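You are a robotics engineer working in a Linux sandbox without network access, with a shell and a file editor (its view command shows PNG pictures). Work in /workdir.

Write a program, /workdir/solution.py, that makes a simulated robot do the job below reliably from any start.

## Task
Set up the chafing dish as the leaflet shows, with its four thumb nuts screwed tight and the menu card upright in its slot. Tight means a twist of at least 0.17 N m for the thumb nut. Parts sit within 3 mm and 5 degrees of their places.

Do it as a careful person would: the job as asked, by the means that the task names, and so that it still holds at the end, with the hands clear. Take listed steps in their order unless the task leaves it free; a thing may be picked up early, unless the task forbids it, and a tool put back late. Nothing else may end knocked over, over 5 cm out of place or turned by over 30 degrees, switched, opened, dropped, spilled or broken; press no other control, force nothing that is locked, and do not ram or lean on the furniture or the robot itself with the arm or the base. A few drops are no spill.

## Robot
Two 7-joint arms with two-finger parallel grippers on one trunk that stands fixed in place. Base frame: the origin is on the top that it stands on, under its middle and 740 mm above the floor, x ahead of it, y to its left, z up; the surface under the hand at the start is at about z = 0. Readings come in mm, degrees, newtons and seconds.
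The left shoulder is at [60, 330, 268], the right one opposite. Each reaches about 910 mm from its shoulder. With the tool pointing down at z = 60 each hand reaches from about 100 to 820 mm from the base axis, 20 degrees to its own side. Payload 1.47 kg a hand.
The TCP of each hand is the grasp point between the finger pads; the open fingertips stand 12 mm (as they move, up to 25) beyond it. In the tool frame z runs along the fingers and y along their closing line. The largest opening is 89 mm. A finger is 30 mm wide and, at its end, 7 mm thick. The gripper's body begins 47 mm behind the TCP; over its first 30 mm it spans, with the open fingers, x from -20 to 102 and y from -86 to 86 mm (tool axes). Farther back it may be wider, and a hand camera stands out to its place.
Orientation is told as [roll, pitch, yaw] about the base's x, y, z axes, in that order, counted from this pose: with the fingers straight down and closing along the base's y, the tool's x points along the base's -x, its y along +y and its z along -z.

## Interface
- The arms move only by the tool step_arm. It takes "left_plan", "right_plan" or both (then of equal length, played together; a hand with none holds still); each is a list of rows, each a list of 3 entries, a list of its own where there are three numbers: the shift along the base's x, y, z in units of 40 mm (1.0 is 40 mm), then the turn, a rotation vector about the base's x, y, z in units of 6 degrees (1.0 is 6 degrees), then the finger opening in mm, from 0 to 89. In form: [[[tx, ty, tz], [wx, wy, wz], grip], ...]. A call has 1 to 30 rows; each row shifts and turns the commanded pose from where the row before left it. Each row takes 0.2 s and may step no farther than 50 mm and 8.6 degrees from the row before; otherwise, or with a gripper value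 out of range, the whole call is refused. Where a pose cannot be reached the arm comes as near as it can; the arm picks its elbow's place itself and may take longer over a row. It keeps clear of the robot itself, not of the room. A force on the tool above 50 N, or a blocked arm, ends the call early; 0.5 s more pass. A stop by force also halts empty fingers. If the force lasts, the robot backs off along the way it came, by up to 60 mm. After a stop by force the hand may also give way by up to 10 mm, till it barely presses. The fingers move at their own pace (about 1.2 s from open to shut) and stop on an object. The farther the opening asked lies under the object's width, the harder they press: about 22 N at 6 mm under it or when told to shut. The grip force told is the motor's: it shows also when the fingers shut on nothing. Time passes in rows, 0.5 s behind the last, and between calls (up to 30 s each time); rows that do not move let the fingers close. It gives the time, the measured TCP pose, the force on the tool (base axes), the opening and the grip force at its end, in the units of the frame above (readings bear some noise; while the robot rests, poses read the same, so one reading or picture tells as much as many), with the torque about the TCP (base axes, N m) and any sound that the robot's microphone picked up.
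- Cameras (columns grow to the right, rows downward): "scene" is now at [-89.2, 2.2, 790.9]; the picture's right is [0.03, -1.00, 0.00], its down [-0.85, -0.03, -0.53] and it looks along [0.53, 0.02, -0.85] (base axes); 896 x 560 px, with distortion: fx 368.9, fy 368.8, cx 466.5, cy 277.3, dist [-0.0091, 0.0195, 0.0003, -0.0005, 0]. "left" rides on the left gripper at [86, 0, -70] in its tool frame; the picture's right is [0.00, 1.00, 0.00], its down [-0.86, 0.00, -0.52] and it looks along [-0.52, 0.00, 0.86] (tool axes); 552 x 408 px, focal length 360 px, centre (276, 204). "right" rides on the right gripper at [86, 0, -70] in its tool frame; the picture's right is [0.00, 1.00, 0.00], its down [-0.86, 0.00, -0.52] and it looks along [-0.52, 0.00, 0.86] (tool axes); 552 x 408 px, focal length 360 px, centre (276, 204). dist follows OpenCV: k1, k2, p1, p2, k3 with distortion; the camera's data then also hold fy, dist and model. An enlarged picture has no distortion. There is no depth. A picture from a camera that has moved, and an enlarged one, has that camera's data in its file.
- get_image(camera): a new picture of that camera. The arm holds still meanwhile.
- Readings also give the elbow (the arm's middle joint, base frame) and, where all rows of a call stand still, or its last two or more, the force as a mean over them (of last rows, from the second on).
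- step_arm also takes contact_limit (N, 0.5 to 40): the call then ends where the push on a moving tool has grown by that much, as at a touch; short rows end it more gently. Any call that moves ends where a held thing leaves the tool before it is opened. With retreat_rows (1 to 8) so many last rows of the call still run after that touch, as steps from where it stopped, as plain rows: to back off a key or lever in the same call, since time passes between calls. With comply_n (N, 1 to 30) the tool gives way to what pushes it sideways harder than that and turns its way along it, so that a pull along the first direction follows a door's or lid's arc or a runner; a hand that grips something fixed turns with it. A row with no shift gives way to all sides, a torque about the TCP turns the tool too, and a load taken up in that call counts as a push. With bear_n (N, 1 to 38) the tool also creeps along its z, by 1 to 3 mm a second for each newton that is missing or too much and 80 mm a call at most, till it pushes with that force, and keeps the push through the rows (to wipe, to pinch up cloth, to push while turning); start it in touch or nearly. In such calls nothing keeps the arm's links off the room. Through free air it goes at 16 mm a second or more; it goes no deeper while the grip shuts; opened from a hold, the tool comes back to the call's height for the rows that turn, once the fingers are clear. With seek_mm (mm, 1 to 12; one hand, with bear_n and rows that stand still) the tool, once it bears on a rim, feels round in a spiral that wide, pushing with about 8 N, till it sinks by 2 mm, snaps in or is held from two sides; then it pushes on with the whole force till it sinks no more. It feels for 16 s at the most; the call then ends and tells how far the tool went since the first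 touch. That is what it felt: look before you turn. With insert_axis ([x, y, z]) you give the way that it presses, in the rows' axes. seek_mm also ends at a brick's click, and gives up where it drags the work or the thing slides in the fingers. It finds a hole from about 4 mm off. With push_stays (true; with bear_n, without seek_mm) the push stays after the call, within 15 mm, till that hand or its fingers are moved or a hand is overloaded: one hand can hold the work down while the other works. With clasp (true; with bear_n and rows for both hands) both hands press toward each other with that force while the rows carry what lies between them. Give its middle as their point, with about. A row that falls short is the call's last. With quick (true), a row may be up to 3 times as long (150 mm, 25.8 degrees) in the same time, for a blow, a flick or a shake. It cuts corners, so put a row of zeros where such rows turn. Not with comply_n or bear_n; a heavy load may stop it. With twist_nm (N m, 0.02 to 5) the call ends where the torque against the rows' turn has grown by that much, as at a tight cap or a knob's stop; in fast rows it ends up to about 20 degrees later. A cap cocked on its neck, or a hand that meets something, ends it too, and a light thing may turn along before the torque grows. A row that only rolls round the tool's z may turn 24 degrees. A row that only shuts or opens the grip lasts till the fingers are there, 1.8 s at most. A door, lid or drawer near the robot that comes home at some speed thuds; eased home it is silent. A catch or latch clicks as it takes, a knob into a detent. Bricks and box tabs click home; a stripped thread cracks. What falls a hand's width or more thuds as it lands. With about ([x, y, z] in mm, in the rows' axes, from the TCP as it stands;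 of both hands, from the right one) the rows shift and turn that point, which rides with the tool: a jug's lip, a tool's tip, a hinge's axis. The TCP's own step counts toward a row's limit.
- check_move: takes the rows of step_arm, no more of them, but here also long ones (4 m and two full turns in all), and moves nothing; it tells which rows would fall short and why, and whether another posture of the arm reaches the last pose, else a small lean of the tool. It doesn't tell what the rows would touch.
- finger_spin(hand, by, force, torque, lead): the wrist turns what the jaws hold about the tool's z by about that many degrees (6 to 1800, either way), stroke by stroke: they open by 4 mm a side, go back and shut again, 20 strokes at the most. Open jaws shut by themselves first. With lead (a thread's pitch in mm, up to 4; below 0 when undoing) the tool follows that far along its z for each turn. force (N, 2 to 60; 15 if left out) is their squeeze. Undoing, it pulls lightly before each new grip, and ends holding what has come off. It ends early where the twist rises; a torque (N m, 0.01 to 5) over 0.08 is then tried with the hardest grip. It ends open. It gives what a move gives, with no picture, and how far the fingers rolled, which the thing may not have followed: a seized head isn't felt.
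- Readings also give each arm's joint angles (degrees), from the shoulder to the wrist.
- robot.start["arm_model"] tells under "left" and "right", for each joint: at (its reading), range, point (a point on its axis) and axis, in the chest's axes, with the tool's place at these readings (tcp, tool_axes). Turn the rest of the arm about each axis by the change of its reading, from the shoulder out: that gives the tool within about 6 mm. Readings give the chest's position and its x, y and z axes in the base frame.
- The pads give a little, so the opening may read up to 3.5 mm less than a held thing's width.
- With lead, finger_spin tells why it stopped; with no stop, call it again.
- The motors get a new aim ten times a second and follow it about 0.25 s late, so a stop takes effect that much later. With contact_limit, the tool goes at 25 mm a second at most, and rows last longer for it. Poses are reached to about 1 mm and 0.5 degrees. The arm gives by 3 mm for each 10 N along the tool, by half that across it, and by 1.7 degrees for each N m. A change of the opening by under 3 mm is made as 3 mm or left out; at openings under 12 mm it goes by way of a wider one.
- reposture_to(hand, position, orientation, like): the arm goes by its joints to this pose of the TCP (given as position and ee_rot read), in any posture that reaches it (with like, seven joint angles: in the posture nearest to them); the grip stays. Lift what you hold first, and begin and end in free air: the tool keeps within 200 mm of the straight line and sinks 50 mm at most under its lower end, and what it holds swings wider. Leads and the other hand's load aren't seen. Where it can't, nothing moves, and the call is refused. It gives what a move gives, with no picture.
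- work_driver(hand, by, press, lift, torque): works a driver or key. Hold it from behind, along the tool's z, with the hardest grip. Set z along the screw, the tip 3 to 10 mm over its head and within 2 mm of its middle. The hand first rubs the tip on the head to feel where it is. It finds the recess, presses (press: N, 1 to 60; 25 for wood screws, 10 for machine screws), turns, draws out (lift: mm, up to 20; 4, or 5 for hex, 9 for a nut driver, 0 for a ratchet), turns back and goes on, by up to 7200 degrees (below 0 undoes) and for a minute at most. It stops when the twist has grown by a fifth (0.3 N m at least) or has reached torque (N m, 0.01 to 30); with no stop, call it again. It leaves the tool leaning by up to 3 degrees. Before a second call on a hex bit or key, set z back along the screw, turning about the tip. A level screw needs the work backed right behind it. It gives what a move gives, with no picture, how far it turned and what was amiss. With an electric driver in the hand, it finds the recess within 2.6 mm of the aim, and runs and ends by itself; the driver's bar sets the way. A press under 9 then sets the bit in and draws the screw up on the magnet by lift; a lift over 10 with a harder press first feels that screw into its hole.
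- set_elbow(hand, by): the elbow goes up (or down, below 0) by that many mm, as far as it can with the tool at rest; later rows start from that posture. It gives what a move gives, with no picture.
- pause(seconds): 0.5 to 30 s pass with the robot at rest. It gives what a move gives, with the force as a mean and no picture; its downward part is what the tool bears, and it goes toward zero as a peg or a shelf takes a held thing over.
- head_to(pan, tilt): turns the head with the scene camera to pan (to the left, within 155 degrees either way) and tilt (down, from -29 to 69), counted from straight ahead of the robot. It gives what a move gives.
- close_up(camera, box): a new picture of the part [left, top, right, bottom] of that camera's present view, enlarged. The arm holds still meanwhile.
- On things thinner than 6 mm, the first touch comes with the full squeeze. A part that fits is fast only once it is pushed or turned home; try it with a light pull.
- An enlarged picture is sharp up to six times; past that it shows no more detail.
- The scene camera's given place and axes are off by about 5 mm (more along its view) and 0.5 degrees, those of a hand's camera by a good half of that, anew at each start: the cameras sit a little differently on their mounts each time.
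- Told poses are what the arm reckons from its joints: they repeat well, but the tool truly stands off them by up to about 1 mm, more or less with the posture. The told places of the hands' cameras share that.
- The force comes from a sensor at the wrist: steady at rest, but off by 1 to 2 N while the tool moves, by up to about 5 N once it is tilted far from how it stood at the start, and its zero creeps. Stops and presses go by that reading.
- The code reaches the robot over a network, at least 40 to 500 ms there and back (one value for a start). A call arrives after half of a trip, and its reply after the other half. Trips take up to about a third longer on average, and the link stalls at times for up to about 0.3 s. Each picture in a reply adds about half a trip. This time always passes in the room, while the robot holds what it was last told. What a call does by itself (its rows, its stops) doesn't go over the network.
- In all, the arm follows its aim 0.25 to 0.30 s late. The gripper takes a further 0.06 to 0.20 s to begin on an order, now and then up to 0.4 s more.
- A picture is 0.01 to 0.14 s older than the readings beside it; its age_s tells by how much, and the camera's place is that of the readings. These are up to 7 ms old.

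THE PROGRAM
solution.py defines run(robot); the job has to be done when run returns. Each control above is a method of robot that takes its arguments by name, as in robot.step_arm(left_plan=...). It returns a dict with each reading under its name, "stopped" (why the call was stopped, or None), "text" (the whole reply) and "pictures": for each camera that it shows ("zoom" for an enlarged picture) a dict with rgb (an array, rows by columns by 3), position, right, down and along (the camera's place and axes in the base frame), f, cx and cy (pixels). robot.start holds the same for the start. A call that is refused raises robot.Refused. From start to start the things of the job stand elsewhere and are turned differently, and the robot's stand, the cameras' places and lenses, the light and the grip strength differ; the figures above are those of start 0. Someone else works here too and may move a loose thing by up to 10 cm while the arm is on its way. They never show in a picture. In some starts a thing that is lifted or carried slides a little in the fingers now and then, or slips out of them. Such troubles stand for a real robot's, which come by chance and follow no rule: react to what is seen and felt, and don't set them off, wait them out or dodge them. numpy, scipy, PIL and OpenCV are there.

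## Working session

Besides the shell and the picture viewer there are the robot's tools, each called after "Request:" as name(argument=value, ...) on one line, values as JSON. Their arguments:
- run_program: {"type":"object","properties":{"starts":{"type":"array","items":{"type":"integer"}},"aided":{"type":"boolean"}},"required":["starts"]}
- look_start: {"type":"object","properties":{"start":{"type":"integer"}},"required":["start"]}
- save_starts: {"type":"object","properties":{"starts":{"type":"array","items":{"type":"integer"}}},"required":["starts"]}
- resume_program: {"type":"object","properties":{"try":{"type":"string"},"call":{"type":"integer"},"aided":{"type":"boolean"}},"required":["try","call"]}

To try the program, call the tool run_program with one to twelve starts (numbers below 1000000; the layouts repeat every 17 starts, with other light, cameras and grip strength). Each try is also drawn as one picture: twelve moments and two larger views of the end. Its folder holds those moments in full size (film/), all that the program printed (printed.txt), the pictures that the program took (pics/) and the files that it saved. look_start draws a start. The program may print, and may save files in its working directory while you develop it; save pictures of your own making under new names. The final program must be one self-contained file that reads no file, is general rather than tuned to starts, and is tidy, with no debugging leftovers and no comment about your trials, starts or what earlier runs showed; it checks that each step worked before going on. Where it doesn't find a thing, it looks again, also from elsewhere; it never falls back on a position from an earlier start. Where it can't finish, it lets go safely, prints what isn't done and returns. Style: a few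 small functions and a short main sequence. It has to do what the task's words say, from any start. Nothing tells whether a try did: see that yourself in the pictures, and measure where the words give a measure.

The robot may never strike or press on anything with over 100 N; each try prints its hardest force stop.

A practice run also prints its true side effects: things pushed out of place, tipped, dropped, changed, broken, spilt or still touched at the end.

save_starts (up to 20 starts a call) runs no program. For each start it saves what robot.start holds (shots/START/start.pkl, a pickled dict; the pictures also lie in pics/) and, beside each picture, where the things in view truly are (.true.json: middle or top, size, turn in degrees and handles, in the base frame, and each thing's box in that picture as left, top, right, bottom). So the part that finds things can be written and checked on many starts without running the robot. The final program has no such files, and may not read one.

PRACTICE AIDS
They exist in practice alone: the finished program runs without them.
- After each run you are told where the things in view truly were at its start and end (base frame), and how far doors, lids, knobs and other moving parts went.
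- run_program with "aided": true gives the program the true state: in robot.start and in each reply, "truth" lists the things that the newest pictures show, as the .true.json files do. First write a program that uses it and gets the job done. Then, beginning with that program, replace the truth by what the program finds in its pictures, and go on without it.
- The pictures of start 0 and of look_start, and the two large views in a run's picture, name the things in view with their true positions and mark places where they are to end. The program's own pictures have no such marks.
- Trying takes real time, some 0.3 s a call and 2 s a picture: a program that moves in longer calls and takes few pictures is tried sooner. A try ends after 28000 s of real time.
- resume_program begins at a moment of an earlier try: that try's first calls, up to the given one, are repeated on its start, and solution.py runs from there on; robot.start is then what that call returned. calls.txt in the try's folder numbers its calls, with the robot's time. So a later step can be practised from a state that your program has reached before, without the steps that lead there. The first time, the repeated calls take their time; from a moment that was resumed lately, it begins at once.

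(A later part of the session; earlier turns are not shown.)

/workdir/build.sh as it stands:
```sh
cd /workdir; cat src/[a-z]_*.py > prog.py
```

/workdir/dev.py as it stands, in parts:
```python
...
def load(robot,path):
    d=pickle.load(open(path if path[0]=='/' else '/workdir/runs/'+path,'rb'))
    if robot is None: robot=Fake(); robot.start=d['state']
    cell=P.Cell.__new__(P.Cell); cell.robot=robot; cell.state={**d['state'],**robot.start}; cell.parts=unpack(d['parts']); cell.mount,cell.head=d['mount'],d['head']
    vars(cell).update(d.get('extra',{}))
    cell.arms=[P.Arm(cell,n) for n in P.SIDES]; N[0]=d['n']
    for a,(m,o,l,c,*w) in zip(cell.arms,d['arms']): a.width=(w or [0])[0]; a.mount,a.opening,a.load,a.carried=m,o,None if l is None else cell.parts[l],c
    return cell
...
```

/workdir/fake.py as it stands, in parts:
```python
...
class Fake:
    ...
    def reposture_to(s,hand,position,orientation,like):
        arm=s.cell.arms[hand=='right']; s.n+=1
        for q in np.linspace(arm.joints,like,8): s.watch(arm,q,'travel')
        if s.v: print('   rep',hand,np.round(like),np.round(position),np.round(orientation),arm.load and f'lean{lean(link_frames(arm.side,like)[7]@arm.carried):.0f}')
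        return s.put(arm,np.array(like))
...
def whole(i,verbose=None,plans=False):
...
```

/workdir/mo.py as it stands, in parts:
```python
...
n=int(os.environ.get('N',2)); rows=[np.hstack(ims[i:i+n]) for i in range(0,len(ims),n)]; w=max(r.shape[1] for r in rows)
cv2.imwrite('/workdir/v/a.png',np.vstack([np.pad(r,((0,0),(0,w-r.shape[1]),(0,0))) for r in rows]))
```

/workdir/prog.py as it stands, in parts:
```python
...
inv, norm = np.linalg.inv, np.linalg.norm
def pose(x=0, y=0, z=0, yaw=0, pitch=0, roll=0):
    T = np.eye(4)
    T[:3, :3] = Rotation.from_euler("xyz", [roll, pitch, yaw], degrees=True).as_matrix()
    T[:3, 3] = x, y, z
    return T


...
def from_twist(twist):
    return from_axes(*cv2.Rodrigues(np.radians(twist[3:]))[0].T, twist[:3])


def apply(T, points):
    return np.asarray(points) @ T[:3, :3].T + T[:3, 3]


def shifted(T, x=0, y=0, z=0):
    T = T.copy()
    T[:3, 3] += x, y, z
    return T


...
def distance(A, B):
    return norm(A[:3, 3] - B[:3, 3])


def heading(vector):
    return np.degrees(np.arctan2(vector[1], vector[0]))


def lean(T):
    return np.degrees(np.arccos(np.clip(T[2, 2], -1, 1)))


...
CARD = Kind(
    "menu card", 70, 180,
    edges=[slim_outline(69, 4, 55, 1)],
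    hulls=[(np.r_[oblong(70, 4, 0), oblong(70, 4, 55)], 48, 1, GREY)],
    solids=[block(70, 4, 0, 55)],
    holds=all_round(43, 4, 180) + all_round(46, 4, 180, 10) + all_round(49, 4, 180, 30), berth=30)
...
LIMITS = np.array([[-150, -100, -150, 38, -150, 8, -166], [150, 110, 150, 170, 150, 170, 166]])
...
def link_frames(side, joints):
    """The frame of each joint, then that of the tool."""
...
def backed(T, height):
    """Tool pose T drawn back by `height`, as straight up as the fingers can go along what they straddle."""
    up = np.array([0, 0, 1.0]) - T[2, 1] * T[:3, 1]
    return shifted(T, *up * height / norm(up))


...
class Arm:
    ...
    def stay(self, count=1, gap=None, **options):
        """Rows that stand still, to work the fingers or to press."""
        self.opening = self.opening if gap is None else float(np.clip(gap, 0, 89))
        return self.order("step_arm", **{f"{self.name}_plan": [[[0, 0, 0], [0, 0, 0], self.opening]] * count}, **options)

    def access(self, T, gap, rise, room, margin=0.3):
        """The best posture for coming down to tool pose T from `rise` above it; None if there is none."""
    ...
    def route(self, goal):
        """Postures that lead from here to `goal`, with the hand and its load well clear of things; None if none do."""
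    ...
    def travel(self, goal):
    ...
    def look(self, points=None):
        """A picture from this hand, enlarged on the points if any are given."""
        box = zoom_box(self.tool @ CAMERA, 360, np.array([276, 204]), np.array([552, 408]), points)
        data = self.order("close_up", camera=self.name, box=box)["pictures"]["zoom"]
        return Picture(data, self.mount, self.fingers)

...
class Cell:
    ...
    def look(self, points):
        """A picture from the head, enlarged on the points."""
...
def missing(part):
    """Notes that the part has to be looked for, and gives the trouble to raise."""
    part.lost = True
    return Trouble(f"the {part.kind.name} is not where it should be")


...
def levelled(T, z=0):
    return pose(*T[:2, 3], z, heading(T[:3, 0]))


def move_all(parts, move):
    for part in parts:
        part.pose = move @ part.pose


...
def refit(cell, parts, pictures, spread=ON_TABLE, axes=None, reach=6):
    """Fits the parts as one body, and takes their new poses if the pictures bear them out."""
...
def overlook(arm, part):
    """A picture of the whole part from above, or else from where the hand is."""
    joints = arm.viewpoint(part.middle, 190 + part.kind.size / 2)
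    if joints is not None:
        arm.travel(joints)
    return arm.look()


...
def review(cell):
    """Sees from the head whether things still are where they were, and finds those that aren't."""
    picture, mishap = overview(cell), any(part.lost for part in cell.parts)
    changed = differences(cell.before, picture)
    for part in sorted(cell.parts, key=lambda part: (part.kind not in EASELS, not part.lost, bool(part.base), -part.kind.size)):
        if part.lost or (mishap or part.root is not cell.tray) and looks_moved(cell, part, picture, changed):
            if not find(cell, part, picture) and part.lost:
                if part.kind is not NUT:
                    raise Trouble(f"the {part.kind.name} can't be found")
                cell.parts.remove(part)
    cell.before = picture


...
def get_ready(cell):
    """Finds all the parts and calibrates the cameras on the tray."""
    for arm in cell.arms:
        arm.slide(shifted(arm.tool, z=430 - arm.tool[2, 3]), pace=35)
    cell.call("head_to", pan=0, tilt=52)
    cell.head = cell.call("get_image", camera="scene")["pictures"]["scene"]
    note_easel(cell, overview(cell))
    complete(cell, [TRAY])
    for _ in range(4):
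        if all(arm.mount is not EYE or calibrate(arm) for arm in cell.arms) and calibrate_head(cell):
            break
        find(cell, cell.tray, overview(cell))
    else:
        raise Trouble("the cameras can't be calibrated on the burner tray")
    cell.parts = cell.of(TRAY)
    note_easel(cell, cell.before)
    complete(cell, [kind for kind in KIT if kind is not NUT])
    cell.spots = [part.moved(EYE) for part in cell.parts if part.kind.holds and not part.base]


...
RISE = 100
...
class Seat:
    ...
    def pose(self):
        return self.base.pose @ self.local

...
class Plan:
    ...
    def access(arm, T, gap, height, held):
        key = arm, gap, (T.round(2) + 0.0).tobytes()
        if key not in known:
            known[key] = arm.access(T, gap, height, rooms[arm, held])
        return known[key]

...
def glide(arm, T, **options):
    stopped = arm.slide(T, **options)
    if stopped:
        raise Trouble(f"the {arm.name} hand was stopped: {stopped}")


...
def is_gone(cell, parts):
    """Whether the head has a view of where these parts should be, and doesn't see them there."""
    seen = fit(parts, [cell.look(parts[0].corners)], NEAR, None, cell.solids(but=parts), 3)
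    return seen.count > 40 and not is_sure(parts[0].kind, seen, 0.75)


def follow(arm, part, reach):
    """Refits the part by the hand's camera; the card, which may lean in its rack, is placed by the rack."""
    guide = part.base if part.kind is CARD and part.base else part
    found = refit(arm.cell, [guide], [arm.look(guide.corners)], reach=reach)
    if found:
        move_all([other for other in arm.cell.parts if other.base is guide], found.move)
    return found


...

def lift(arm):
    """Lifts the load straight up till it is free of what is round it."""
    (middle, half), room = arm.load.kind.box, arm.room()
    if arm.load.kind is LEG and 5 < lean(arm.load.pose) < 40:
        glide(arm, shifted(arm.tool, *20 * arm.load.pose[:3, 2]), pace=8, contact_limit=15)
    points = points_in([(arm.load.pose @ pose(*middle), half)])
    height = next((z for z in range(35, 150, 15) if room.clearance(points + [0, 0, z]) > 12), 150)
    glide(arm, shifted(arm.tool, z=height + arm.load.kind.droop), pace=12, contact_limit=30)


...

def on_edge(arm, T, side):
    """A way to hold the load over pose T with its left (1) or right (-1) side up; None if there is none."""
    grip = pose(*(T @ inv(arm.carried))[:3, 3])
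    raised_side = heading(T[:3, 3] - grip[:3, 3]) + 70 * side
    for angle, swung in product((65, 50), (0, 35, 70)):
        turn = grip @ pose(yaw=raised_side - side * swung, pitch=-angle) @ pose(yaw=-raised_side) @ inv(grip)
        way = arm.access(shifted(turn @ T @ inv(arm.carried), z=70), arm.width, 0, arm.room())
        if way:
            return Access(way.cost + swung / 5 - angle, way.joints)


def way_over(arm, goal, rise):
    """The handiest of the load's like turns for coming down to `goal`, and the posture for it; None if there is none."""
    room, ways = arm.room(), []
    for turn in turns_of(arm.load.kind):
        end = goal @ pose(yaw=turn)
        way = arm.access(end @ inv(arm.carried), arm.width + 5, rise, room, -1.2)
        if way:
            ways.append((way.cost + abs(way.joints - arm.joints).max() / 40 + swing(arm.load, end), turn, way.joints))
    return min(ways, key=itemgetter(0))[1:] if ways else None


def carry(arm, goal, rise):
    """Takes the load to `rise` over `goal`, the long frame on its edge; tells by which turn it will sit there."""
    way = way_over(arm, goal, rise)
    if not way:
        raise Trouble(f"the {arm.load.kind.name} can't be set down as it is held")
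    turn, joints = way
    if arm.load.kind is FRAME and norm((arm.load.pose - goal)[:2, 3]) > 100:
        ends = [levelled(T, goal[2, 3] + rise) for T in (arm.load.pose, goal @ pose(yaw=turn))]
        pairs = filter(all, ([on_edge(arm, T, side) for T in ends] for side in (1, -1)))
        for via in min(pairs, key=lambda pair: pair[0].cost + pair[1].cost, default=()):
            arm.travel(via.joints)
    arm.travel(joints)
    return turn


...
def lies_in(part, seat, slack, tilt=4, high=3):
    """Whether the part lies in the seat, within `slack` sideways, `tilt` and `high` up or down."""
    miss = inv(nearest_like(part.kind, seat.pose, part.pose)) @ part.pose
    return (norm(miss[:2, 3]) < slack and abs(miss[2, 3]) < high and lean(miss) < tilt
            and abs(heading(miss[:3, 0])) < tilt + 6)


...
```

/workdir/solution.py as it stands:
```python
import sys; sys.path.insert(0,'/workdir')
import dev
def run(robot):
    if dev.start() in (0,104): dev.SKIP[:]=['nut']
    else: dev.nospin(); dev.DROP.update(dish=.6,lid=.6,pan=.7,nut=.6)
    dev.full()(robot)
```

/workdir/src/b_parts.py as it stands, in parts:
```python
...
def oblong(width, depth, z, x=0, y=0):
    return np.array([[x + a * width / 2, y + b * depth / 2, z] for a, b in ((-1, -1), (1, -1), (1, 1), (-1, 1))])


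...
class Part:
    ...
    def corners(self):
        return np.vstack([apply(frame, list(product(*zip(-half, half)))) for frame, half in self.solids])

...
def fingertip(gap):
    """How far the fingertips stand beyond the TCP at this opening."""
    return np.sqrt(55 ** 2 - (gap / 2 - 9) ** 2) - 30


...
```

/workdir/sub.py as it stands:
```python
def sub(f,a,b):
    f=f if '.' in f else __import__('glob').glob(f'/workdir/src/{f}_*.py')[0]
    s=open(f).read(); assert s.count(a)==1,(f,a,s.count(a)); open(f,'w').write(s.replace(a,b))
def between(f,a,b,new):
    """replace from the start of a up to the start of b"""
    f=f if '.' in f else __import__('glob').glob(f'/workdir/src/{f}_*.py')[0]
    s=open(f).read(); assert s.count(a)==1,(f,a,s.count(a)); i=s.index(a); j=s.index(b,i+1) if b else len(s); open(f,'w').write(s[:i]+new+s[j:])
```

```bash
cd /workdir && export OMP_NUM_THREADS=1 && cat > e1.py <<'E'
from sub import *
between('g','def follow(arm, part, reach):','def lift(arm)','''def follow(cell, part, picture, reach):
    """Refits the part, and moves what is on it along; tells whether the picture shows it."""
    found = refit(cell, [part], [picture], reach=reach)
    if found:
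        move_all([other for other in cell.parts if other.base is part], found.move)
    return found is not None


def approach(plan):
    """Brings the open fingers down round the part, following it by eye; for the card, which may lean, its rack."""
    cell, arm, part, hold, large = plan.arm.cell, plan.arm, plan.part, plan.hold, plan.part.kind.size > 200
    guide = part.base if part.kind is CARD and part.base else part
    tips = apply(part.pose @ hold.grasp, oblong(30, 0, fingertip(hold.width)))
    height = min(part.corners[:, 2].max() - tips[:, 2].min() + 10, RISE - 20)
    if large and not follow(cell, part, overlook(arm, part), 12):
        raise missing(part)
    arm.travel(plan.joints)
    arm.stay(gap=max(hold.width + 30, 70))
    for reach in (3, 3, 3) if large else (12, 5, 5, 5):
        if not follow(cell, guide, arm.look(guide.corners), reach) and (not large or is_gone(cell, [part])):
            break
        target = backed(part.pose @ hold.grasp, height)
        if distance(arm.tool, target) < 3:
            return glide(arm, part.pose @ hold.grasp, contact_limit=6)
        glide(arm, target, gap=hold.width + part.kind.berth, contact_limit=10 if lean(part.pose) > 1 else None)
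    raise missing(guide)


''')
sub('f','(part.kind not in EASELS, not part.lost, bool(part.base), -part.kind.size)','(bool(part.kind.holds), not part.lost, bool(part.base), -part.kind.size)')
E
python e1.py && sh build.sh && time python fake.py 0 1 2 3 4 5 6 7 8 9 10 11 12 13 14 16 | cut -c1-130 | grep -v "^   \(can\|leg\|lid\|dish\|pan\|tray\|nut\) .*\[\]" 
```

```text
0: 17
   frame (8, 'travel') calls38 12s ['cost 88>36']
   pan (14, 'slide') calls40 12s ['cost 106>10']
1: 17
   tray (45, 'travel') calls12 4s ['cost 1014>47']
   frame (45, 'travel') calls32 1s ['side0', 'side120', 'side240']
2: 17
   frame (28, 'travel') calls41 5s ['cost 37>17', 'side240']
3: 17
   frame (-3, 'slide') calls56 23s ['cost 999>126', 'side120', 'side240', 'the right arm has no free path']
4: 17
   tray (45, 'travel') calls12 9s ['cost 1014>33']
   frame (0, 'travel') calls36 17s ['cost 105>39', 'side240']
5: 17
   frame (7, 'slide') calls32 2s ['side0', 'side120', 'side240']
6: 17
   frame (-4, 'slide') calls44 10s ['cost 119>74', 'side120', 'side240']
   pan (23, 'slide') calls40 10s ['cost 999>15']
7: 17
   frame (4, 'slide') calls45 27s ['cost 153>69', 'side120', 'side240']
8: 17
   tray (45, 'travel') calls12 9s ['cost 1014>31']
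   frame (7, 'slide') calls25 4s ['cost 55>55', 'side120', 'side240']
   pan (22, 'slide') calls41 12s ['cost 57>15']
9: 17
   frame (16, 'slide') calls37 9s ['cost 49>30']
10: 17
   tray (45, 'travel') calls12 9s ['cost 1014>31']
   frame (3, 'slide') calls39 17s ['cost 156>62']
11: 17
   frame (9, 'slide') calls37 16s ['cost 80>31']
12: 17
   frame (4, 'travel') calls37 16s ['cost 79>34', 'side120', 'side240']
   pan (29, 'slide') calls40 9s ['cost 60>7']
13: 17
   tray (45, 'travel') calls12 5s ['cost 1014>43']
   frame (40, 'slide') calls32 1s ['side0', 'side120', 'side240']
14: 17
   frame (7, 'travel') calls36 2s ['side120', 'side240']
16: 17
   frame (-2, 'travel') calls34 9s ['cost 52>27', 'side240']
real	5m35.307s
user	10m27.880s
sys	0m7.410s
```

```bash
cd /workdir && export OMP_NUM_THREADS=1 && cat > t2.py <<'E'
import fake,sys,io,contextlib
import prog as P
from multiprocessing import Pool
def one(i):
    _s=P.steps
    P.steps=lambda cell:list(_s(cell))[:3]
    f=io.StringIO()
    with contextlib.redirect_stdout(f): r=fake.whole(i,'frame',True)
    L=[' '.join(l.replace('.','').split()[2:]) for l in f.getvalue().split('\n') if 'lean' in l]
    return f'{i} '+r.split('frame')[1][:20]+('NOPATH' if 'free path' in r else '')+'\n  '+'\n  '.join(L)
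for l in Pool(2,maxtasksperchild=1).imap(one,map(int,sys.argv[1:])): print(l)
E
python t2.py 0 3 5 10
```

```text
0  (8, 'travel') calls
  [ 22 46 -19 72 27 57 -54] [ 742 -192 123] [ -1 13 -131] lean1
  [ 14 32 -10 89 75 45 -103] [ 759 -146 225] [ 5 55 -118] lean43
  [ 6 19 0 106 123 32 -152] [ 747 -197 290] [ 52 68 -92] lean65
  [ 18 10 -7 114 78 32 -108] [ 662 -136 274] [ 13 54 -114] lean43
  [ 30 0 -13 122 32 32 -63] [ 589 -129 259] [ 5 33 -122] lean22
  [ 43 -9 -20 131 -13 32 -19] [ 542 -143 259] [ 16 21 -127] lean18
  [ 55 -18 -27 139 -58 32 26] [ 516 -142 271] [ 33 27 -127] lean34
  [ 67 -27 -33 147 -103 32 70] [ 485 -105 285] [ 46 45 -116] lean51
  [ 79 -36 -40 156 -149 32 115] [418 -40 290] [ 52 68 -93] lean65
  [ 69 -30 -30 150 -111 35 83] [464 -81 297] [ 48 53 -113] lean56
  [ 59 -23 -20 144 -73 39 52] [ 473 -105 279] [ 38 35 -129] lean41
  [ 48 -16 -10 138 -35 42 20] [453 -94 245] [ 22 19 -135] lean22
  [ 38 -9 0 132 3 46 -12] [418 -40 220] [ 0 12 -132] lean0
3  (-3, 'slide') callsNOPATH
  [ 21 21 -17 90 46 59 -73] [ 682 -140 286] [ -8 36 -124] lean14
  [ 38 26 -38 103 93 63 -110] [ 689 -115 252] [ -10 63 -125] lean39
  [ 54 31 -60 116 140 67 -147] [ 730 -199 291] [ 83 73 -59] lean65
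  [ 55 -10 -61 115 139 106 -146] [ 517 -272 719] [158 22 37] lean130
  [ 52 -11 -54 114 93 101 -146] [ 461 -132 577] [112 47 25] lean86
  [ 49 -13 -47 113 46 97 -146] [ 410 -154 402] [ 44 45 -14] lean41
  [ 45 -14 -40 112 -1 93 -146] [ 419 -304 317] [ -1 16 -27] lean8
  [ 42 -16 -34 111 -47 89 -146] [ 480 -462 392] [-37 -14 -15] lean53
  [ 39 -17 -27 110 -94 85 -146] [ 534 -509 590] [-85 -30 17] lean98
  [ 36 -19 -20 109 -141 80 -146] [ 526 -402 791] [-136 -17 48] lean138
  [ 36 -19 -20 109 -141 80 -51] [ 526 -402 791] [153 -40 160] lean152
  [ 36 -19 -20 109 -141 80 45] [ 526 -402 791] [ 139 24 -124] lean117
  [ 36 -19 -20 109 -141 80 140] [ 526 -402 791] [-146 34 -8] lean113
  [ 36 21 -20 109 -141 40 140] [ 746 -182 291] [ 83 73 -104] lean65
  [ 66 -8 0 147 -104 76 123] [425 -29 291] [ 83 73 -101] lean65
  [ 57 -12 0 145 -68 62 81] [ 408 -101 216] [ 46 37 -144] lean41
  [ 48 -16 0 143 -33 49 38] [379 -82 198] [ 21 15 -146] lean22
  [ 39 -20 0 141 2 35 -5] [408 -41 257] [ -0 24 -138] lean0
  [ 39 -13 0 141 2 28 -5] [425 -29 221] [ 0 24 -138] lean0
5  (7, 'slide') calls3
  [ 9 25 -20 103 50 45 -10] [ 691 -356 169] [-31 7 146] lean31
  [ 24 8 -40 118 100 37 -10] [ 681 -405 287] [-64 -14 107] lean65
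  [ 24 8 -40 118 100 37 -95] [ 681 -405 287] [-36 58 162] lean65
  [ 26 6 -32 120 54 32 -45] [ 646 -337 242] [-24 33 171] lean40
  [ 27 3 -24 122 8 27 5] [ 633 -290 240] [ -8 27 170] lean28
  [ 29 1 -16 124 -38 22 55] [ 632 -216 267] [ -1 39 168] lean39
  [ 30 -2 -8 126 -84 17 105] [ 602 -111 290] [-14 55 165] lean56
  [ 32 -4 0 128 -130 12 155] [534 -19 287] [-36 58 160] lean65
  [ 32 4 0 116 -86 31 114] [618 -50 324] [-19 61 155] lean63
  [ 33 11 0 105 -43 49 73] [617 -83 275] [ 6 38 167] lean38
  [33 19 0 94 0 67 32] [534 -19 217] [ -0 -0 -179] lean0
10  (3, 'slide') calls3
  [ 21 39 -19 69 27 67 -51] [ 730 -184 215] [ -4 15 -132] lean5
  [ 22 33 -20 81 61 56 -84] [ 744 -123 259] [ -3 45 -121] lean33
  [ 23 27 -20 93 94 45 -117] [ 763 -137 298] [ 22 65 -105] lean55
  [ 24 21 -20 104 128 34 -150] [ 757 -199 290] [ 52 68 -95] lean65
  [ 34 13 -23 112 82 34 -105] [ 674 -139 267] [ 8 55 -122] lean43
  [ 43 4 -27 120 36 34 -60] [ 599 -130 244] [ 0 32 -129] lean20
  [ 52 -4 -30 128 -10 33 -15] [ 552 -143 238] [ 13 20 -134] lean14
  [ 61 -13 -33 136 -56 33 29] [ 530 -141 251] [ 30 26 -133] lean31
  [ 70 -21 -37 143 -102 33 74] [ 505 -101 273] [ 44 45 -121] lean50
  [ 80 -29 -40 151 -148 33 119] [444 -32 290] [ 52 68 -96] lean65
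  [ 65 -21 -27 143 -98 37 76] [493 -85 294] [ 46 48 -122] lean52
  [ 51 -13 -13 135 -48 41 33] [484 -95 256] [ 29 24 -137] lean30
  [ 37 -4 0 127 2 46 -9] [444 -32 220] [ 0 12 -135] lean0
```

```bash
cd /workdir && export OMP_NUM_THREADS=1 && cat > e1.py <<'E'
from sub import *
between('g','def on_edge(arm, T, side):','def way_over','''def on_edge(arm, T):
    """A posture that holds the load over pose T nearly on its edge, where it has less leverage; None if there is none."""
    room, grip = arm.room(), pose(*(T @ inv(arm.carried))[:3, 3])
    axis = np.cross(T[:3, 3] - grip[:3, 3], [0, 0, 1])
    inward = -arm.side * np.sign(axis @ grip[:3, 3])
    for angle in (65, 50, 35):
        turn = grip @ from_twist(np.r_[0, 0, 0, angle * axis / norm(axis)]) @ inv(grip)
        way = arm.access(shifted(turn @ T @ inv(arm.carried), z=60), arm.width, 0, room)
        if way:
            return np.clip(way.joints + np.r_[np.zeros(6), 55 * inward], *LIMITS)
    return None


''')
sub('g','''        ends = [levelled(T, goal[2, 3] + rise) for T in (arm.load.pose, goal @ pose(yaw=turn))]
        pairs = filter(all, ([on_edge(arm, T, side) for T in ends] for side in (1, -1)))
        for via in min(pairs, key=lambda pair: pair[0].cost + pair[1].cost, default=()):
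            arm.travel(via.joints)
''','''        for via in [on_edge(arm, levelled(T, goal[2, 3] + rise)) for T in (arm.load.pose, goal @ pose(yaw=turn))]:
            if via is not None and arm.route(via) is not None:
                arm.travel(via)
''')
sub('fake.py',"f'lean{lean(link_frames(arm.side,like)[7]@arm.carried):.0f}'","f'lean{lean(link_frames(arm.side,like)[7]@arm.carried):.0f} {(link_frames(arm.side,like)[7]@arm.carried)[:3,3].round()}'")
E
python e1.py && sh build.sh && python t2.py 0 3 5 1
```

```text
0  (8, 'travel') calls
  [ 22 46 -19 72 27 57 -54] [ 742 -192 123] [ -1 13 -131] lean1 [ 844 -275 93]
  [ 21 38 -13 81 -11 52 -9] [ 731 -247 149] [ 19 5 -153] lean20 [ 788 -368 165]
  [ 20 30 -6 90 -49 47 37] [ 742 -253 210] [ 38 24 -162] lean38 [ 754 -376 263]
  [ 20 22 0 99 -88 42 82] [ 747 -197 280] [ 47 53 -154] lean55 [ 737 -324 324]
  [ 66 -2 0 129 -68 79 97] [418 -40 280] [ 47 53 -155] lean55 [ 406 -167 324]
  [ 52 -7 0 130 -32 64 43] [389 -70 214] [ 27 10 -151] lean27 [ 442 -189 249]
  [ 38 -12 0 132 3 49 -12] [410 -46 237] [ -0 12 -132] lean0 [ 510 -133 210]
  [ 38 -9 0 132 3 46 -12] [418 -40 220] [ 0 12 -132] lean0 [ 518 -127 193]
3  (-3, 'slide') calls
  [ 21 36 -17 90 46 44 -73] [ 724 -176 134] [ -3 28 -129] lean5 [ 831 -252 100]
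  [ 24 32 -18 94 8 39 -30] [ 718 -231 151] [ 11 14 -144] lean14 [ 790 -345 147]
  [ 27 27 -18 98 -30 34 14] [ 731 -256 199] [ 30 21 -154] lean27 [ 766 -382 235]
  [ 29 22 -19 102 -67 28 57] [ 740 -240 250] [ 42 40 -153] lean38 [ 750 -366 297]
  [ 32 17 -20 107 -105 23 100] [ 730 -199 281] [ 44 59 -145] lean46 [ 742 -330 312]
  [ 66 -4 0 132 -74 74 102] [425 -29 281] [ 44 59 -152] lean46 [ 420 -161 312]
  [ 52 -10 0 137 -36 52 49] [385 -51 202] [ 23 18 -151] lean22 [ 437 -175 224]
  [ 39 -16 0 141 2 31 -5] [418 -34 237] [ -0 24 -138] lean0 [ 509 -130 208]
  [ 39 -13 0 141 2 28 -5] [425 -29 221] [ 0 24 -138] lean0 [ 516 -125 193]
5  (5, 'travel') calls
  [ -7 38 0 87 0 55 -10] [ 678 -405 88] [ -0 -0 -177] lean0 [ 671 -273 64]
  [-39 57 40 43 16 101 -67] [ 681 -405 277] [ -34 39 -134] lean50 [ 569 -343 320]
  [ -3 33 10 79 47 85 -76] [ 621 -102 256] [ -40 39 -125] lean54 [501 -69 307]
  [ 32 10 -20 116 78 69 -85] [534 -19 277] [ -51 48 -148] lean65 [425 33 336]
  [ 33 14 -10 105 39 68 -26] [496 -9 219] [ -33 4 -149] lean33 [430 96 270]
  [33 19 0 94 0 67 32] [534 -19 217] [ -0 -0 -179] lean0 [532 113 193]
1  (45, 'travel') call
  [-15 48 -0 65 30 80 -41] [ 692 -382 125] [ -31 5 -165] lean32 [ 655 -262 173]
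  [-25 54 0 46 59 108 -76] [ 691 -383 277] [ -51 48 -149] lean65 [ 583 -329 336]
  [ 15 4 0 123 78 62 -85] [513 -22 277] [ -51 48 -151] lean65 [407 36 336]
  [ 25 10 0 111 39 64 -24] [477 -9 225] [ -34 4 -152] lean34 [415 98 279]
  [34 15 0 99 0 65 36] [513 -22 217] [ -0 -0 178] lean0 [518 110 193]
```

```bash
cd /workdir && export OMP_NUM_THREADS=1 && cat > e1.py <<'E'
from sub import *
sub('h','''    """Whether the part lies in the seat, within `slack` sideways, `tilt` and `high` up or down."""''','''    """Whether the part lies in the seat: within `slack` sideways, twice as many degrees turned, `tilt` and `high`."""''')
sub('h','abs(heading(miss[:3, 0])) < tilt + 6)','abs(heading(miss[:3, 0])) < 2 * slack)')
E
python e1.py && sh build.sh && cp solution.py devsol.py && cp prog.py solution.py
```

```text
(no output)
```

Request:
run_program(starts=[121,124,125,130])

```text
start 121: the program ran to its end; ended at 2097 s after 889 calls; force stops 0; side effects: none; picture: runs/032_start121/film.png
truly, at the start (base frame, mm): burner tray middle [522.0, -91.0, 17.0], turned 134.0 degrees; square leg middle [757.0, -60.0, 66.0], turned 140.0 degrees; square leg middle [718.0, -28.0, 66.0], turned 141.0 degrees; square leg middle [707.0, 5.0, 62.0], turned 141.0 degrees; square leg middle [657.0, 22.0, 63.0], turned 141.0 degrees; fuel can middle [434.0, 264.0, 21.0], turned 153.0 degrees; fuel can middle [378.0, 324.0, 21.0], turned 136.0 degrees; pan frame middle [909.0, -268.0, 6.0], turned 134.0 degrees; water pan middle [695.0, -391.0, 35.0], turned 143.0 degrees; food dish middle [282.0, 28.0, 32.0], turned -136.0 degrees; dish lid middle [371.0, 109.0, 16.0], turned -140.0 degrees; food dish middle [146.0, 154.0, 32.0], turned -145.0 degrees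; dish lid middle [263.0, 255.0, 16.0], turned -125.0 degrees; menu card middle [568.0, 99.0, 32.0], turned 141.0 degrees; thumb nut middle [527.0, 177.0, 10.0], turned 139.0 degrees; thumb nut middle [487.0, 220.0, 10.0], turned 125.0 degrees
truly, at the end (base frame, mm): burner tray middle [498.0, -112.0, 17.0], turned 135.0 degrees; square leg middle [351.0, -66.0, 73.0], turned -137.0 degrees; square leg middle [436.0, 19.0, 73.0], turned 133.0 degrees; square leg middle [545.0, -259.0, 73.0], turned 133.0 degrees; fuel can middle [530.0, -159.0, 33.0], turned 154.0 degrees; fuel can middle [452.0, -81.0, 33.0], turned 136.0 degrees; pan frame middle [491.0, -121.0, 118.0], turned 136.0 degrees; water pan middle [492.0, -122.0, 116.0], turned 136.0 degrees; food dish middle [530.0, -158.0, 117.0], turned 135.0 degrees; dish lid middle [528.0, -157.0, 157.0], turned 136.0 degrees; food dish middle [454.0, -84.0, 117.0], turned -44.0 degrees; dish lid middle [454.0, -83.0, 157.0], turned -44.0 degrees; menu card middle [563.0, -48.0, 40.0], turned 135.0 degrees; thumb nut middle [436.0, 19.0, 134.0], turned 130.0 degrees; thumb nut middle [351.0, -66.0, 134.0], turned 116.0 degrees; thumb nut middle [630.0, -174.0, 134.0], turned 86.0 degrees
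Trying again: the leg is not where it should be
Trying again: the thumb nut is not where it should be
Trying again: the thumb nut is not where it should be
Trying again: the thumb nut is not where it should be
Trying again: the thumb nut doesn't go in
Trying again: the thumb nut doesn't go in
Trying again: the thumb nut doesn't go in
Trying again: the thumb nut doesn't go in

start 124: the program ran to its end; ended at 1732 s after 693 calls; force stops 0; side effects: none; picture: runs/032_start124/film.png
truly, at the start (base frame, mm): burner tray middle [543.0, 113.0, 17.0], turned 91.0 degrees; square leg middle [732.0, -48.0, 66.0], turned 91.0 degrees; square leg middle [732.0, 2.0, 66.0], turned 91.0 degrees; square leg middle [731.0, 52.0, 66.0], turned 91.0 degrees; square leg middle [730.0, 102.0, 66.0], turned 91.0 degrees; fuel can middle [751.0, 449.0, 21.0], turned 85.0 degrees; fuel can middle [759.0, 559.0, 21.0], turned 89.0 degrees; pan frame middle [674.0, -273.0, 6.0], turned 93.0 degrees; water pan middle [475.0, -210.0, 35.0], turned 90.0 degrees; food dish middle [470.0, 366.0, 32.0], turned -180.0 degrees; dish lid middle [601.0, 365.0, 16.0], turned 173.0 degrees; food dish middle [432.0, 527.0, 32.0], turned 177.0 degrees; dish lid middle [563.0, 559.0, 16.0], turned 179.0 degrees; menu card middle [729.0, 197.0, 33.0], turned 91.0 degrees; thumb nut middle [767.0, 320.0, 10.0], turned 88.0 degrees; thumb nut middle [781.0, 370.0, 10.0], turned 93.0 degrees
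truly, at the end (base frame, mm): burner tray middle [543.0, 112.0, 17.0], turned 91.0 degrees; square leg middle [474.0, -26.0, 73.0], turned 89.0 degrees; square leg middle [469.0, 249.0, 73.0], turned 0.0 degrees; fuel can middle [531.0, 167.0, 33.0], turned 86.0 degrees; fuel can middle [532.0, 58.0, 33.0], turned 90.0 degrees; pan frame middle [533.0, 113.0, 118.0], turned 91.0 degrees; water pan middle [531.0, 112.0, 116.0], turned 90.0 degrees; food dish middle [534.0, 59.0, 117.0], turned 92.0 degrees; dish lid middle [531.0, 164.0, 157.0], turned 91.0 degrees; food dish middle [531.0, 165.0, 117.0], turned 91.0 degrees; dish lid middle [534.0, 59.0, 157.0], turned 90.0 degrees; menu card middle [634.0, 114.0, 40.0], turned 91.0 degrees; thumb nut middle [469.0, 249.0, 134.0], turned 87.0 degrees; thumb nut middle [474.0, -26.0, 134.0], turned 87.0 degrees; thumb nut middle [589.0, 250.0, 134.0], turned 93.0 degrees; thumb nut middle [594.0, -24.0, 134.0], turned 95.0 degrees

start 125: the program ran to its end; ended at 2521 s after 1245 calls; force stops 0; side effects: none; picture: runs/032_start125/film.png
truly, at the start (base frame, mm): burner tray middle [539.0, -94.0, 17.0], turned 133.0 degrees; square leg middle [750.0, -101.0, 66.0], turned 126.0 degrees; square leg middle [720.0, -60.0, 66.0], turned 126.0 degrees; square leg middle [691.0, -20.0, 66.0], turned 126.0 degrees; square leg middle [661.0, 20.0, 66.0], turned 126.0 degrees; fuel can middle [421.0, 266.0, 21.0], turned 160.0 degrees; fuel can middle [350.0, 326.0, 21.0], turned 116.0 degrees; pan frame middle [870.0, -260.0, 6.0], turned 133.0 degrees; water pan middle [695.0, -374.0, 35.0], turned 136.0 degrees; food dish middle [291.0, 8.0, 32.0], turned -141.0 degrees; dish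 lid middle [384.0, 120.0, 16.0], turned -141.0 degrees; food dish middle [122.0, 78.0, 32.0], turned -135.0 degrees; dish lid middle [224.0, 260.0, 16.0], turned -156.0 degrees; menu card middle [605.0, 97.0, 33.0], turned 126.0 degrees; thumb nut middle [547.0, 185.0, 10.0], turned 153.0 degrees; thumb nut middle [511.0, 230.0, 10.0], turned 117.0 degrees
truly, at the end (base frame, mm): burner tray middle [539.0, -94.0, 17.0], turned 133.0 degrees; square leg middle [393.0, -43.0, 73.0], turned 42.0 degrees; square leg middle [480.0, 39.0, 73.0], turned 43.0 degrees; square leg middle [668.0, -159.0, 73.0], turned 132.0 degrees; square leg middle [581.0, -242.0, 73.0], turned 132.0 degrees; fuel can middle [568.0, -142.0, 33.0], turned 167.0 degrees; fuel can middle [494.0, -62.0, 33.0], turned 115.0 degrees; pan frame middle [530.0, -100.0, 118.0], turned 133.0 degrees; water pan middle [530.0, -101.0, 116.0], turned 134.0 degrees; food dish middle [567.0, -139.0, 117.0], turned 134.0 degrees; dish lid middle [568.0, -139.0, 157.0], turned 134.0 degrees; food dish middle [493.0, -63.0, 117.0], turned -47.0 degrees; dish lid middle [494.0, -62.0, 157.0], turned 134.0 degrees; menu card middle [604.0, -31.0, 40.0], turned 133.0 degrees; thumb nut middle [480.0, 40.0, 134.0], turned 152.0 degrees; thumb nut middle [581.0, -242.0, 134.0], turned 135.0 degrees
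Trying again: the fuel can is not where it should be
Trying again: the fuel can has slipped
Trying again: the pan frame has slipped
Trying again: the thumb nut has slipped
Trying again: the thumb nut doesn't go in
Trying again: the thumb nut is not where it should be
Trying again: the left hand was stopped: stopped in row 2 (left hand): the force on the tool changed by as much as was asked; the commanded pose now lies on the row's line, as far along as the tool got
Trying again: the left hand was stopped: stopped in row 2 (left hand): the force on the tool changed by as much as was asked; the commanded pose now lies on the row's line, as far along as the tool got
Trying again: the thumb nut doesn't go in
Trying again: the thumb nut doesn't go in
Trying again: the thumb nut doesn't go in
Trying again: the thumb nut doesn't go in
Trying again: the thumb nut doesn't go in
Trying again: the thumb nut doesn't go in
Trying again: the thumb nut can't be brought into its seat
Trying again: the right hand was stopped: stopped in row 2 (right hand): the force on the tool changed by as much as was asked; the commanded pose now lies on the row's line, as far along as the tool got
Trying again: the water pan has prised the fingers apart and needs a new grip
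Trying again: the dish lid has slipped
Trying again: the menu card has slipped

start 130: the program ran to its end; ended at 1552 s after 679 calls; force stops 0; side effects: none; picture: runs/032_start130/film.png
truly, at the start (base frame, mm): burner tray middle [539.0, -98.0, 17.0], turned 134.0 degrees; square leg middle [747.0, -74.0, 66.0], turned 133.0 degrees; square leg middle [713.0, -37.0, 66.0], turned 133.0 degrees; square leg middle [679.0, 0.0, 66.0], turned 133.0 degrees; square leg middle [645.0, 37.0, 66.0], turned 133.0 degrees; fuel can middle [398.0, 247.0, 21.0], turned 144.0 degrees; fuel can middle [365.0, 353.0, 21.0], turned 134.0 degrees; pan frame middle [887.0, -310.0, 6.0], turned 131.0 degrees; water pan middle [716.0, -428.0, 35.0], turned 134.0 degrees; food dish middle [269.0, -7.0, 32.0], turned -131.0 degrees; dish lid middle [374.0, 101.0, 16.0], turned -146.0 degrees; food dish middle [131.0, 132.0, 32.0], turned -151.0 degrees; dish lid middle [248.0, 208.0, 16.0], turned -135.0 degrees; menu card middle [581.0, 107.0, 33.0], turned 133.0 degrees; thumb nut middle [529.0, 198.0, 10.0], turned 143.0 degrees; thumb nut middle [480.0, 239.0, 10.0], turned 127.0 degrees
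truly, at the end (base frame, mm): burner tray middle [539.0, -98.0, 17.0], turned 134.0 degrees; square leg middle [393.0, -48.0, 73.0], turned 132.0 degrees; square leg middle [582.0, -246.0, 73.0], turned 132.0 degrees; square leg middle [480.0, 35.0, 73.0], turned 132.0 degrees; square leg middle [669.0, -164.0, 73.0], turned 132.0 degrees; fuel can middle [569.0, -145.0, 33.0], turned 143.0 degrees; fuel can middle [494.0, -66.0, 33.0], turned 132.0 degrees; pan frame middle [531.0, -106.0, 118.0], turned 134.0 degrees; water pan middle [531.0, -105.0, 116.0], turned 134.0 degrees; food dish middle [568.0, -143.0, 117.0], turned 134.0 degrees; dish lid middle [569.0, -143.0, 157.0], turned 134.0 degrees; food dish middle [495.0, -67.0, 117.0], turned -46.0 degrees; dish lid middle [495.0, -67.0, 157.0], turned 134.0 degrees; menu card middle [604.0, -37.0, 40.0], turned 134.0 degrees; thumb nut middle [480.0, 35.0, 134.0], turned 134.0 degrees; thumb nut middle [393.0, -48.0, 134.0], turned 114.0 degrees
```

```bash
cd /workdir && ls runs/032_start121/pics | wc -l && ls runs/032_start121/pics | sed -n '1,6p' && grep -n finger_spin runs/032_start121/calls.txt | tr '\n' ' ' && echo && grep -n finger_spin runs/032_start125/calls.txt | tr '\n' ' ' && cat runs/032_start121/pics/100*.json; du -sh runs; df -h . | tail -1; python - <<'E'
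import cv2,numpy as np
ims=[cv2.imread(f'/workdir/runs/032_start{k}/film.png')[600:,:640] for k in (121,124,125,130)]
import glob
print(sorted(glob.glob('/workdir/runs/032_start121/film/*')))
E
```

```text
640
000_left.json
000_left.png
000_right.json
000_right.png
000_scene.json
000_scene.png
548:548 1058.7 s finger_spin 550:550 1122.0 s finger_spin 552:552 1157.6 s finger_spin 580:580 1257.2 s finger_spin 582:582 1320.5 s finger_spin 584:584 1346.4 s finger_spin 614:614 1445.7 s finger_spin 616:616 1508.4 s finger_spin 618:618 1533.3 s finger_spin 654:654 1640.8 s finger_spin 656:656 1703.0 s finger_spin 658:658 1746.4 s finger_spin 
480:480 809.6 s finger_spin 482:482 872.9 s finger_spin 484:484 910.7 s finger_spin 527:527 1029.6 s finger_spin 529:529 1090.7 s finger_spin 531:531 1127.0 s finger_spin 559:559 1220.2 s finger_spin 561:561 1282.6 s finger_spin 563:563 1308.0 s finger_spin 897:897 1909.6 s finger_spin 899:899 1972.0 s finger_spin 901:901 1997.1 s finger_spin 6.5G	runs
/dev/vda        252G  8.0G   74G  10% /
['/workdir/runs/032_start121/film/00_0s.png', '/workdir/runs/032_start121/film/01_63s.png', '/workdir/runs/032_start121/film/02_144s.png', '/workdir/runs/032_start121/film/03_199s.png', '/workdir/runs/032_start121/film/04_309s.png', '/workdir/runs/032_start121/film/05_433s.png', '/workdir/runs/032_start121/film/06_677s.png', '/workdir/runs/032_start121/film/07_937s.png', '/workdir/runs/032_start121/film/08_1181s.png', '/workdir/runs/032_start121/film/09_1446s.png', '/workdir/runs/032_start121/film/10_1838s.png', '/workdir/runs/032_start121/film/11_2097s.png']cat: 'runs/032_start121/pics/100*.json': No such file or directory
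```

```bash
cd /workdir && cat > pm.py <<'E'
"""montage of a plain run's own pictures: python pm.py RUN A B [cam] (call numbers)"""
import sys,glob,os,cv2,numpy as np
run,a,b=sys.argv[1],int(sys.argv[2]),int(sys.argv[3]); cam=sys.argv[4] if len(sys.argv)>4 else ''
calls=[l.split() for l in open(f'/workdir/runs/{run}/calls.txt')]
pc=[int(c[0]) for c in calls if c[-1] in('close_up','get_image')]
fs=sorted(f for f in glob.glob(f'/workdir/runs/{run}/pics/*.png') if not os.path.basename(f).startswith('000'))
print(len(pc),len(fs),[os.path.basename(f) for f in fs[:3]+fs[-2:]])
sel=[(n,f) for n,f in zip(pc,fs) if a<=n<=b]
H=int(os.environ.get('H',200)); N=int(os.environ.get('N',6)); ims=[]
for n,f in sel:
    im=cv2.imread(f)
    if cam and (im.shape[1]>600)!=(cam=='s'): continue
    im=cv2.resize(im,(int(H*1.35),H),interpolation=cv2.INTER_AREA); cv2.putText(im,str(n),(2,16),0,.55,(0,255,255),2); ims.append(im)
ims+=[ims[0]*0]*(-len(ims)%N)
cv2.imwrite('/workdir/v/a.png',np.vstack([np.hstack(ims[i:i+N]) for i in range(0,len(ims),N)]))
E
python pm.py 032_start121 440 548; awk '$1>=440 && $1<=548 {printf "%s%s ", $1, substr($4,1,1)}' runs/032_start121/calls.txt
```

```text
317 317 ['004_scene.png', '010_zoom.png', '012_zoom.png', '947_zoom.png', '948_zoom.png']
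440s 441c 442s 443c 444s 445s 446c 447s 448r 449c 450c 451c 452s 453c 454c 455c 456s 457s 458s 459s 460s 461s 462s 463r 464c 465c 466c 467s 468c 469c 470c 471s 472s 473s 474s 475s 476s 477s 478s 479s 480s 481s 482s 483s 484r 485c 486c 487c 488s 489c 490c 491c 492s 493s 494s 495s 496s 497s 498s 499s 500s 501s 502s 503s 504s 505s 506r 507c 508c 509c 510s 511c 512c 513c 514s 515s 516s 517s 518s 519s 520s 521s 522r 523c 524c 525c 526s 527c 528c 529c 530s 531s 532s 533s 534s 535s 536s 537s 538s 539s 540s 541r 542r 543s 544c 545s 546c 547s 548f 
```

View /workdir/v/a.png

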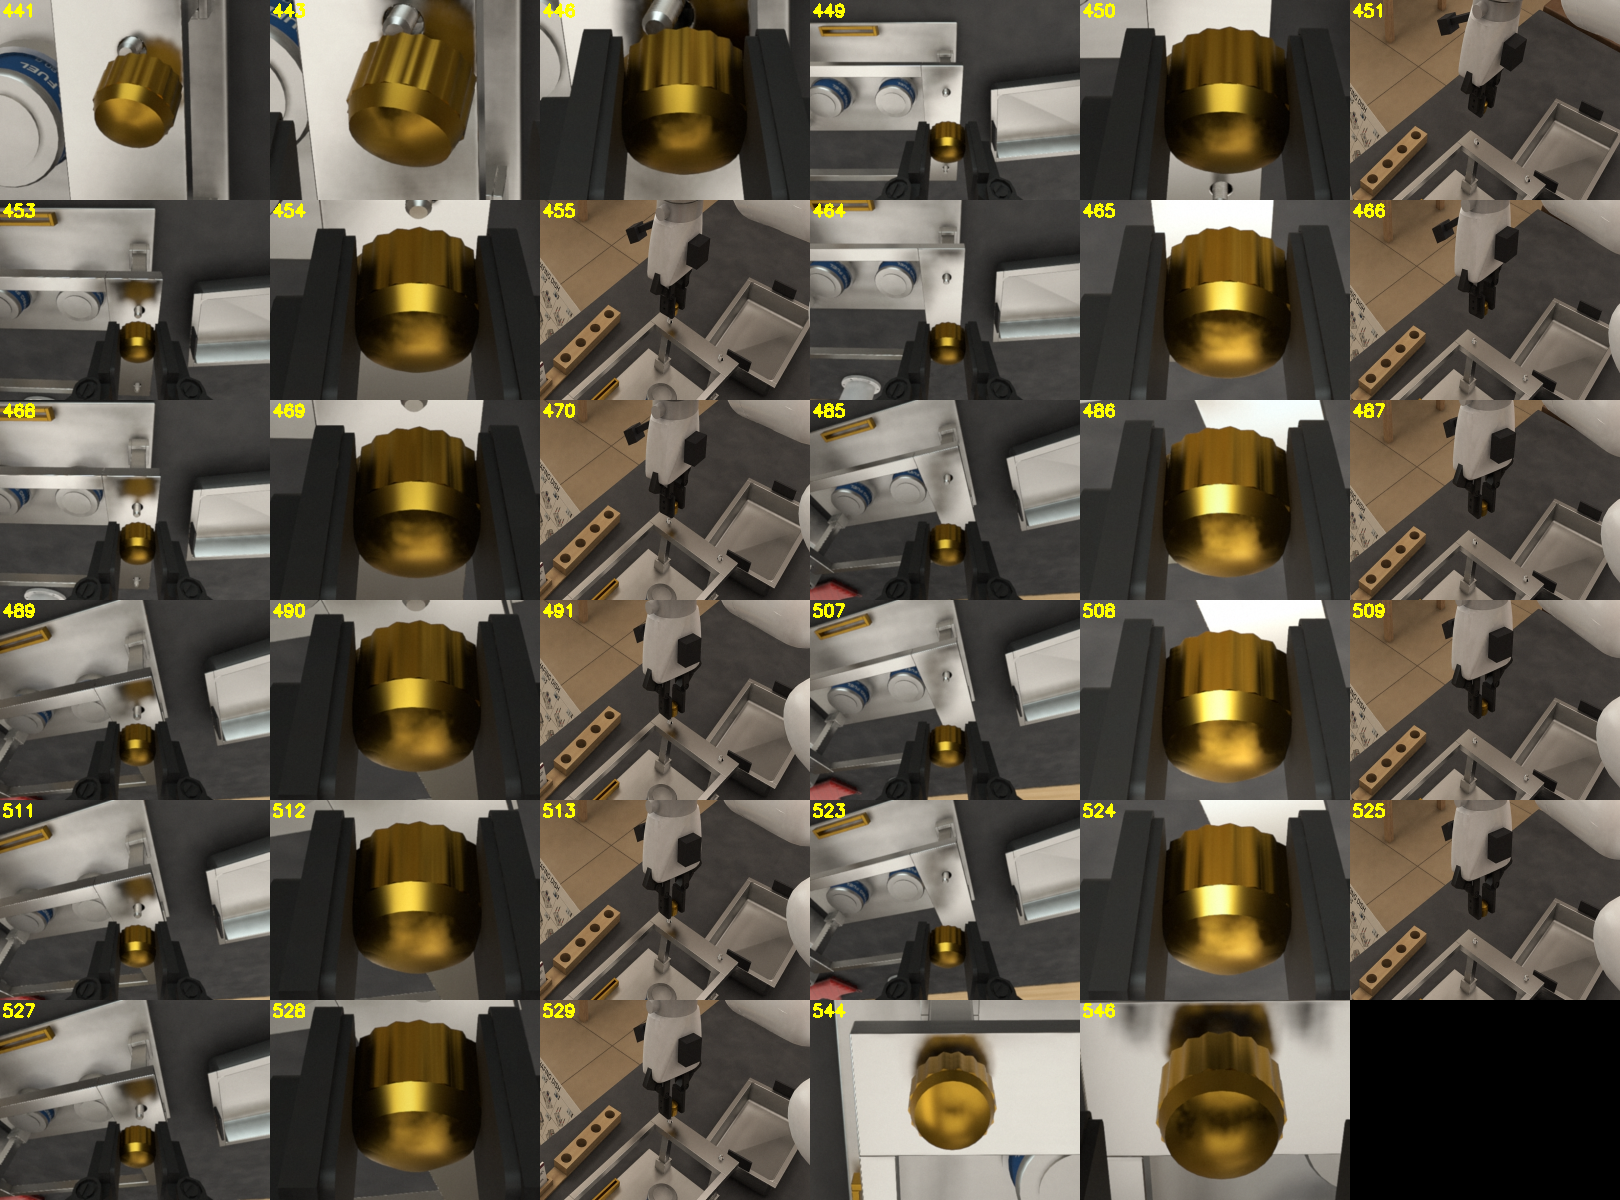

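```bash
cd /workdir && H=170 N=7 python pm.py 032_start121 352 425; awk '$1>=352 && $1<=425 {printf "%s%s ", $1, substr($4,1,1)}' runs/032_start121/calls.txt
```

```text
317 317 ['004_scene.png', '010_zoom.png', '012_zoom.png', '947_zoom.png', '948_zoom.png']
352r 353r 354c 355r 356r 357s 358c 359s 360c 361s 362s 363c 364s 365r 366r 367c 368c 369c 370s 371c 372c 373c 374s 375s 376s 377s 378s 379s 380s 381s 382s 383s 384s 385s 386s 387s 388s 389r 390r 391s 392c 393r 394c 395c 396r 397r 398c 399r 400c 401r 402r 403c 404r 405r 406r 407s 408c 409s 410c 411s 412s 413c 414s 415s 416s 417r 418c 419c 420r 421r 422c 423r 424c 425r 
```

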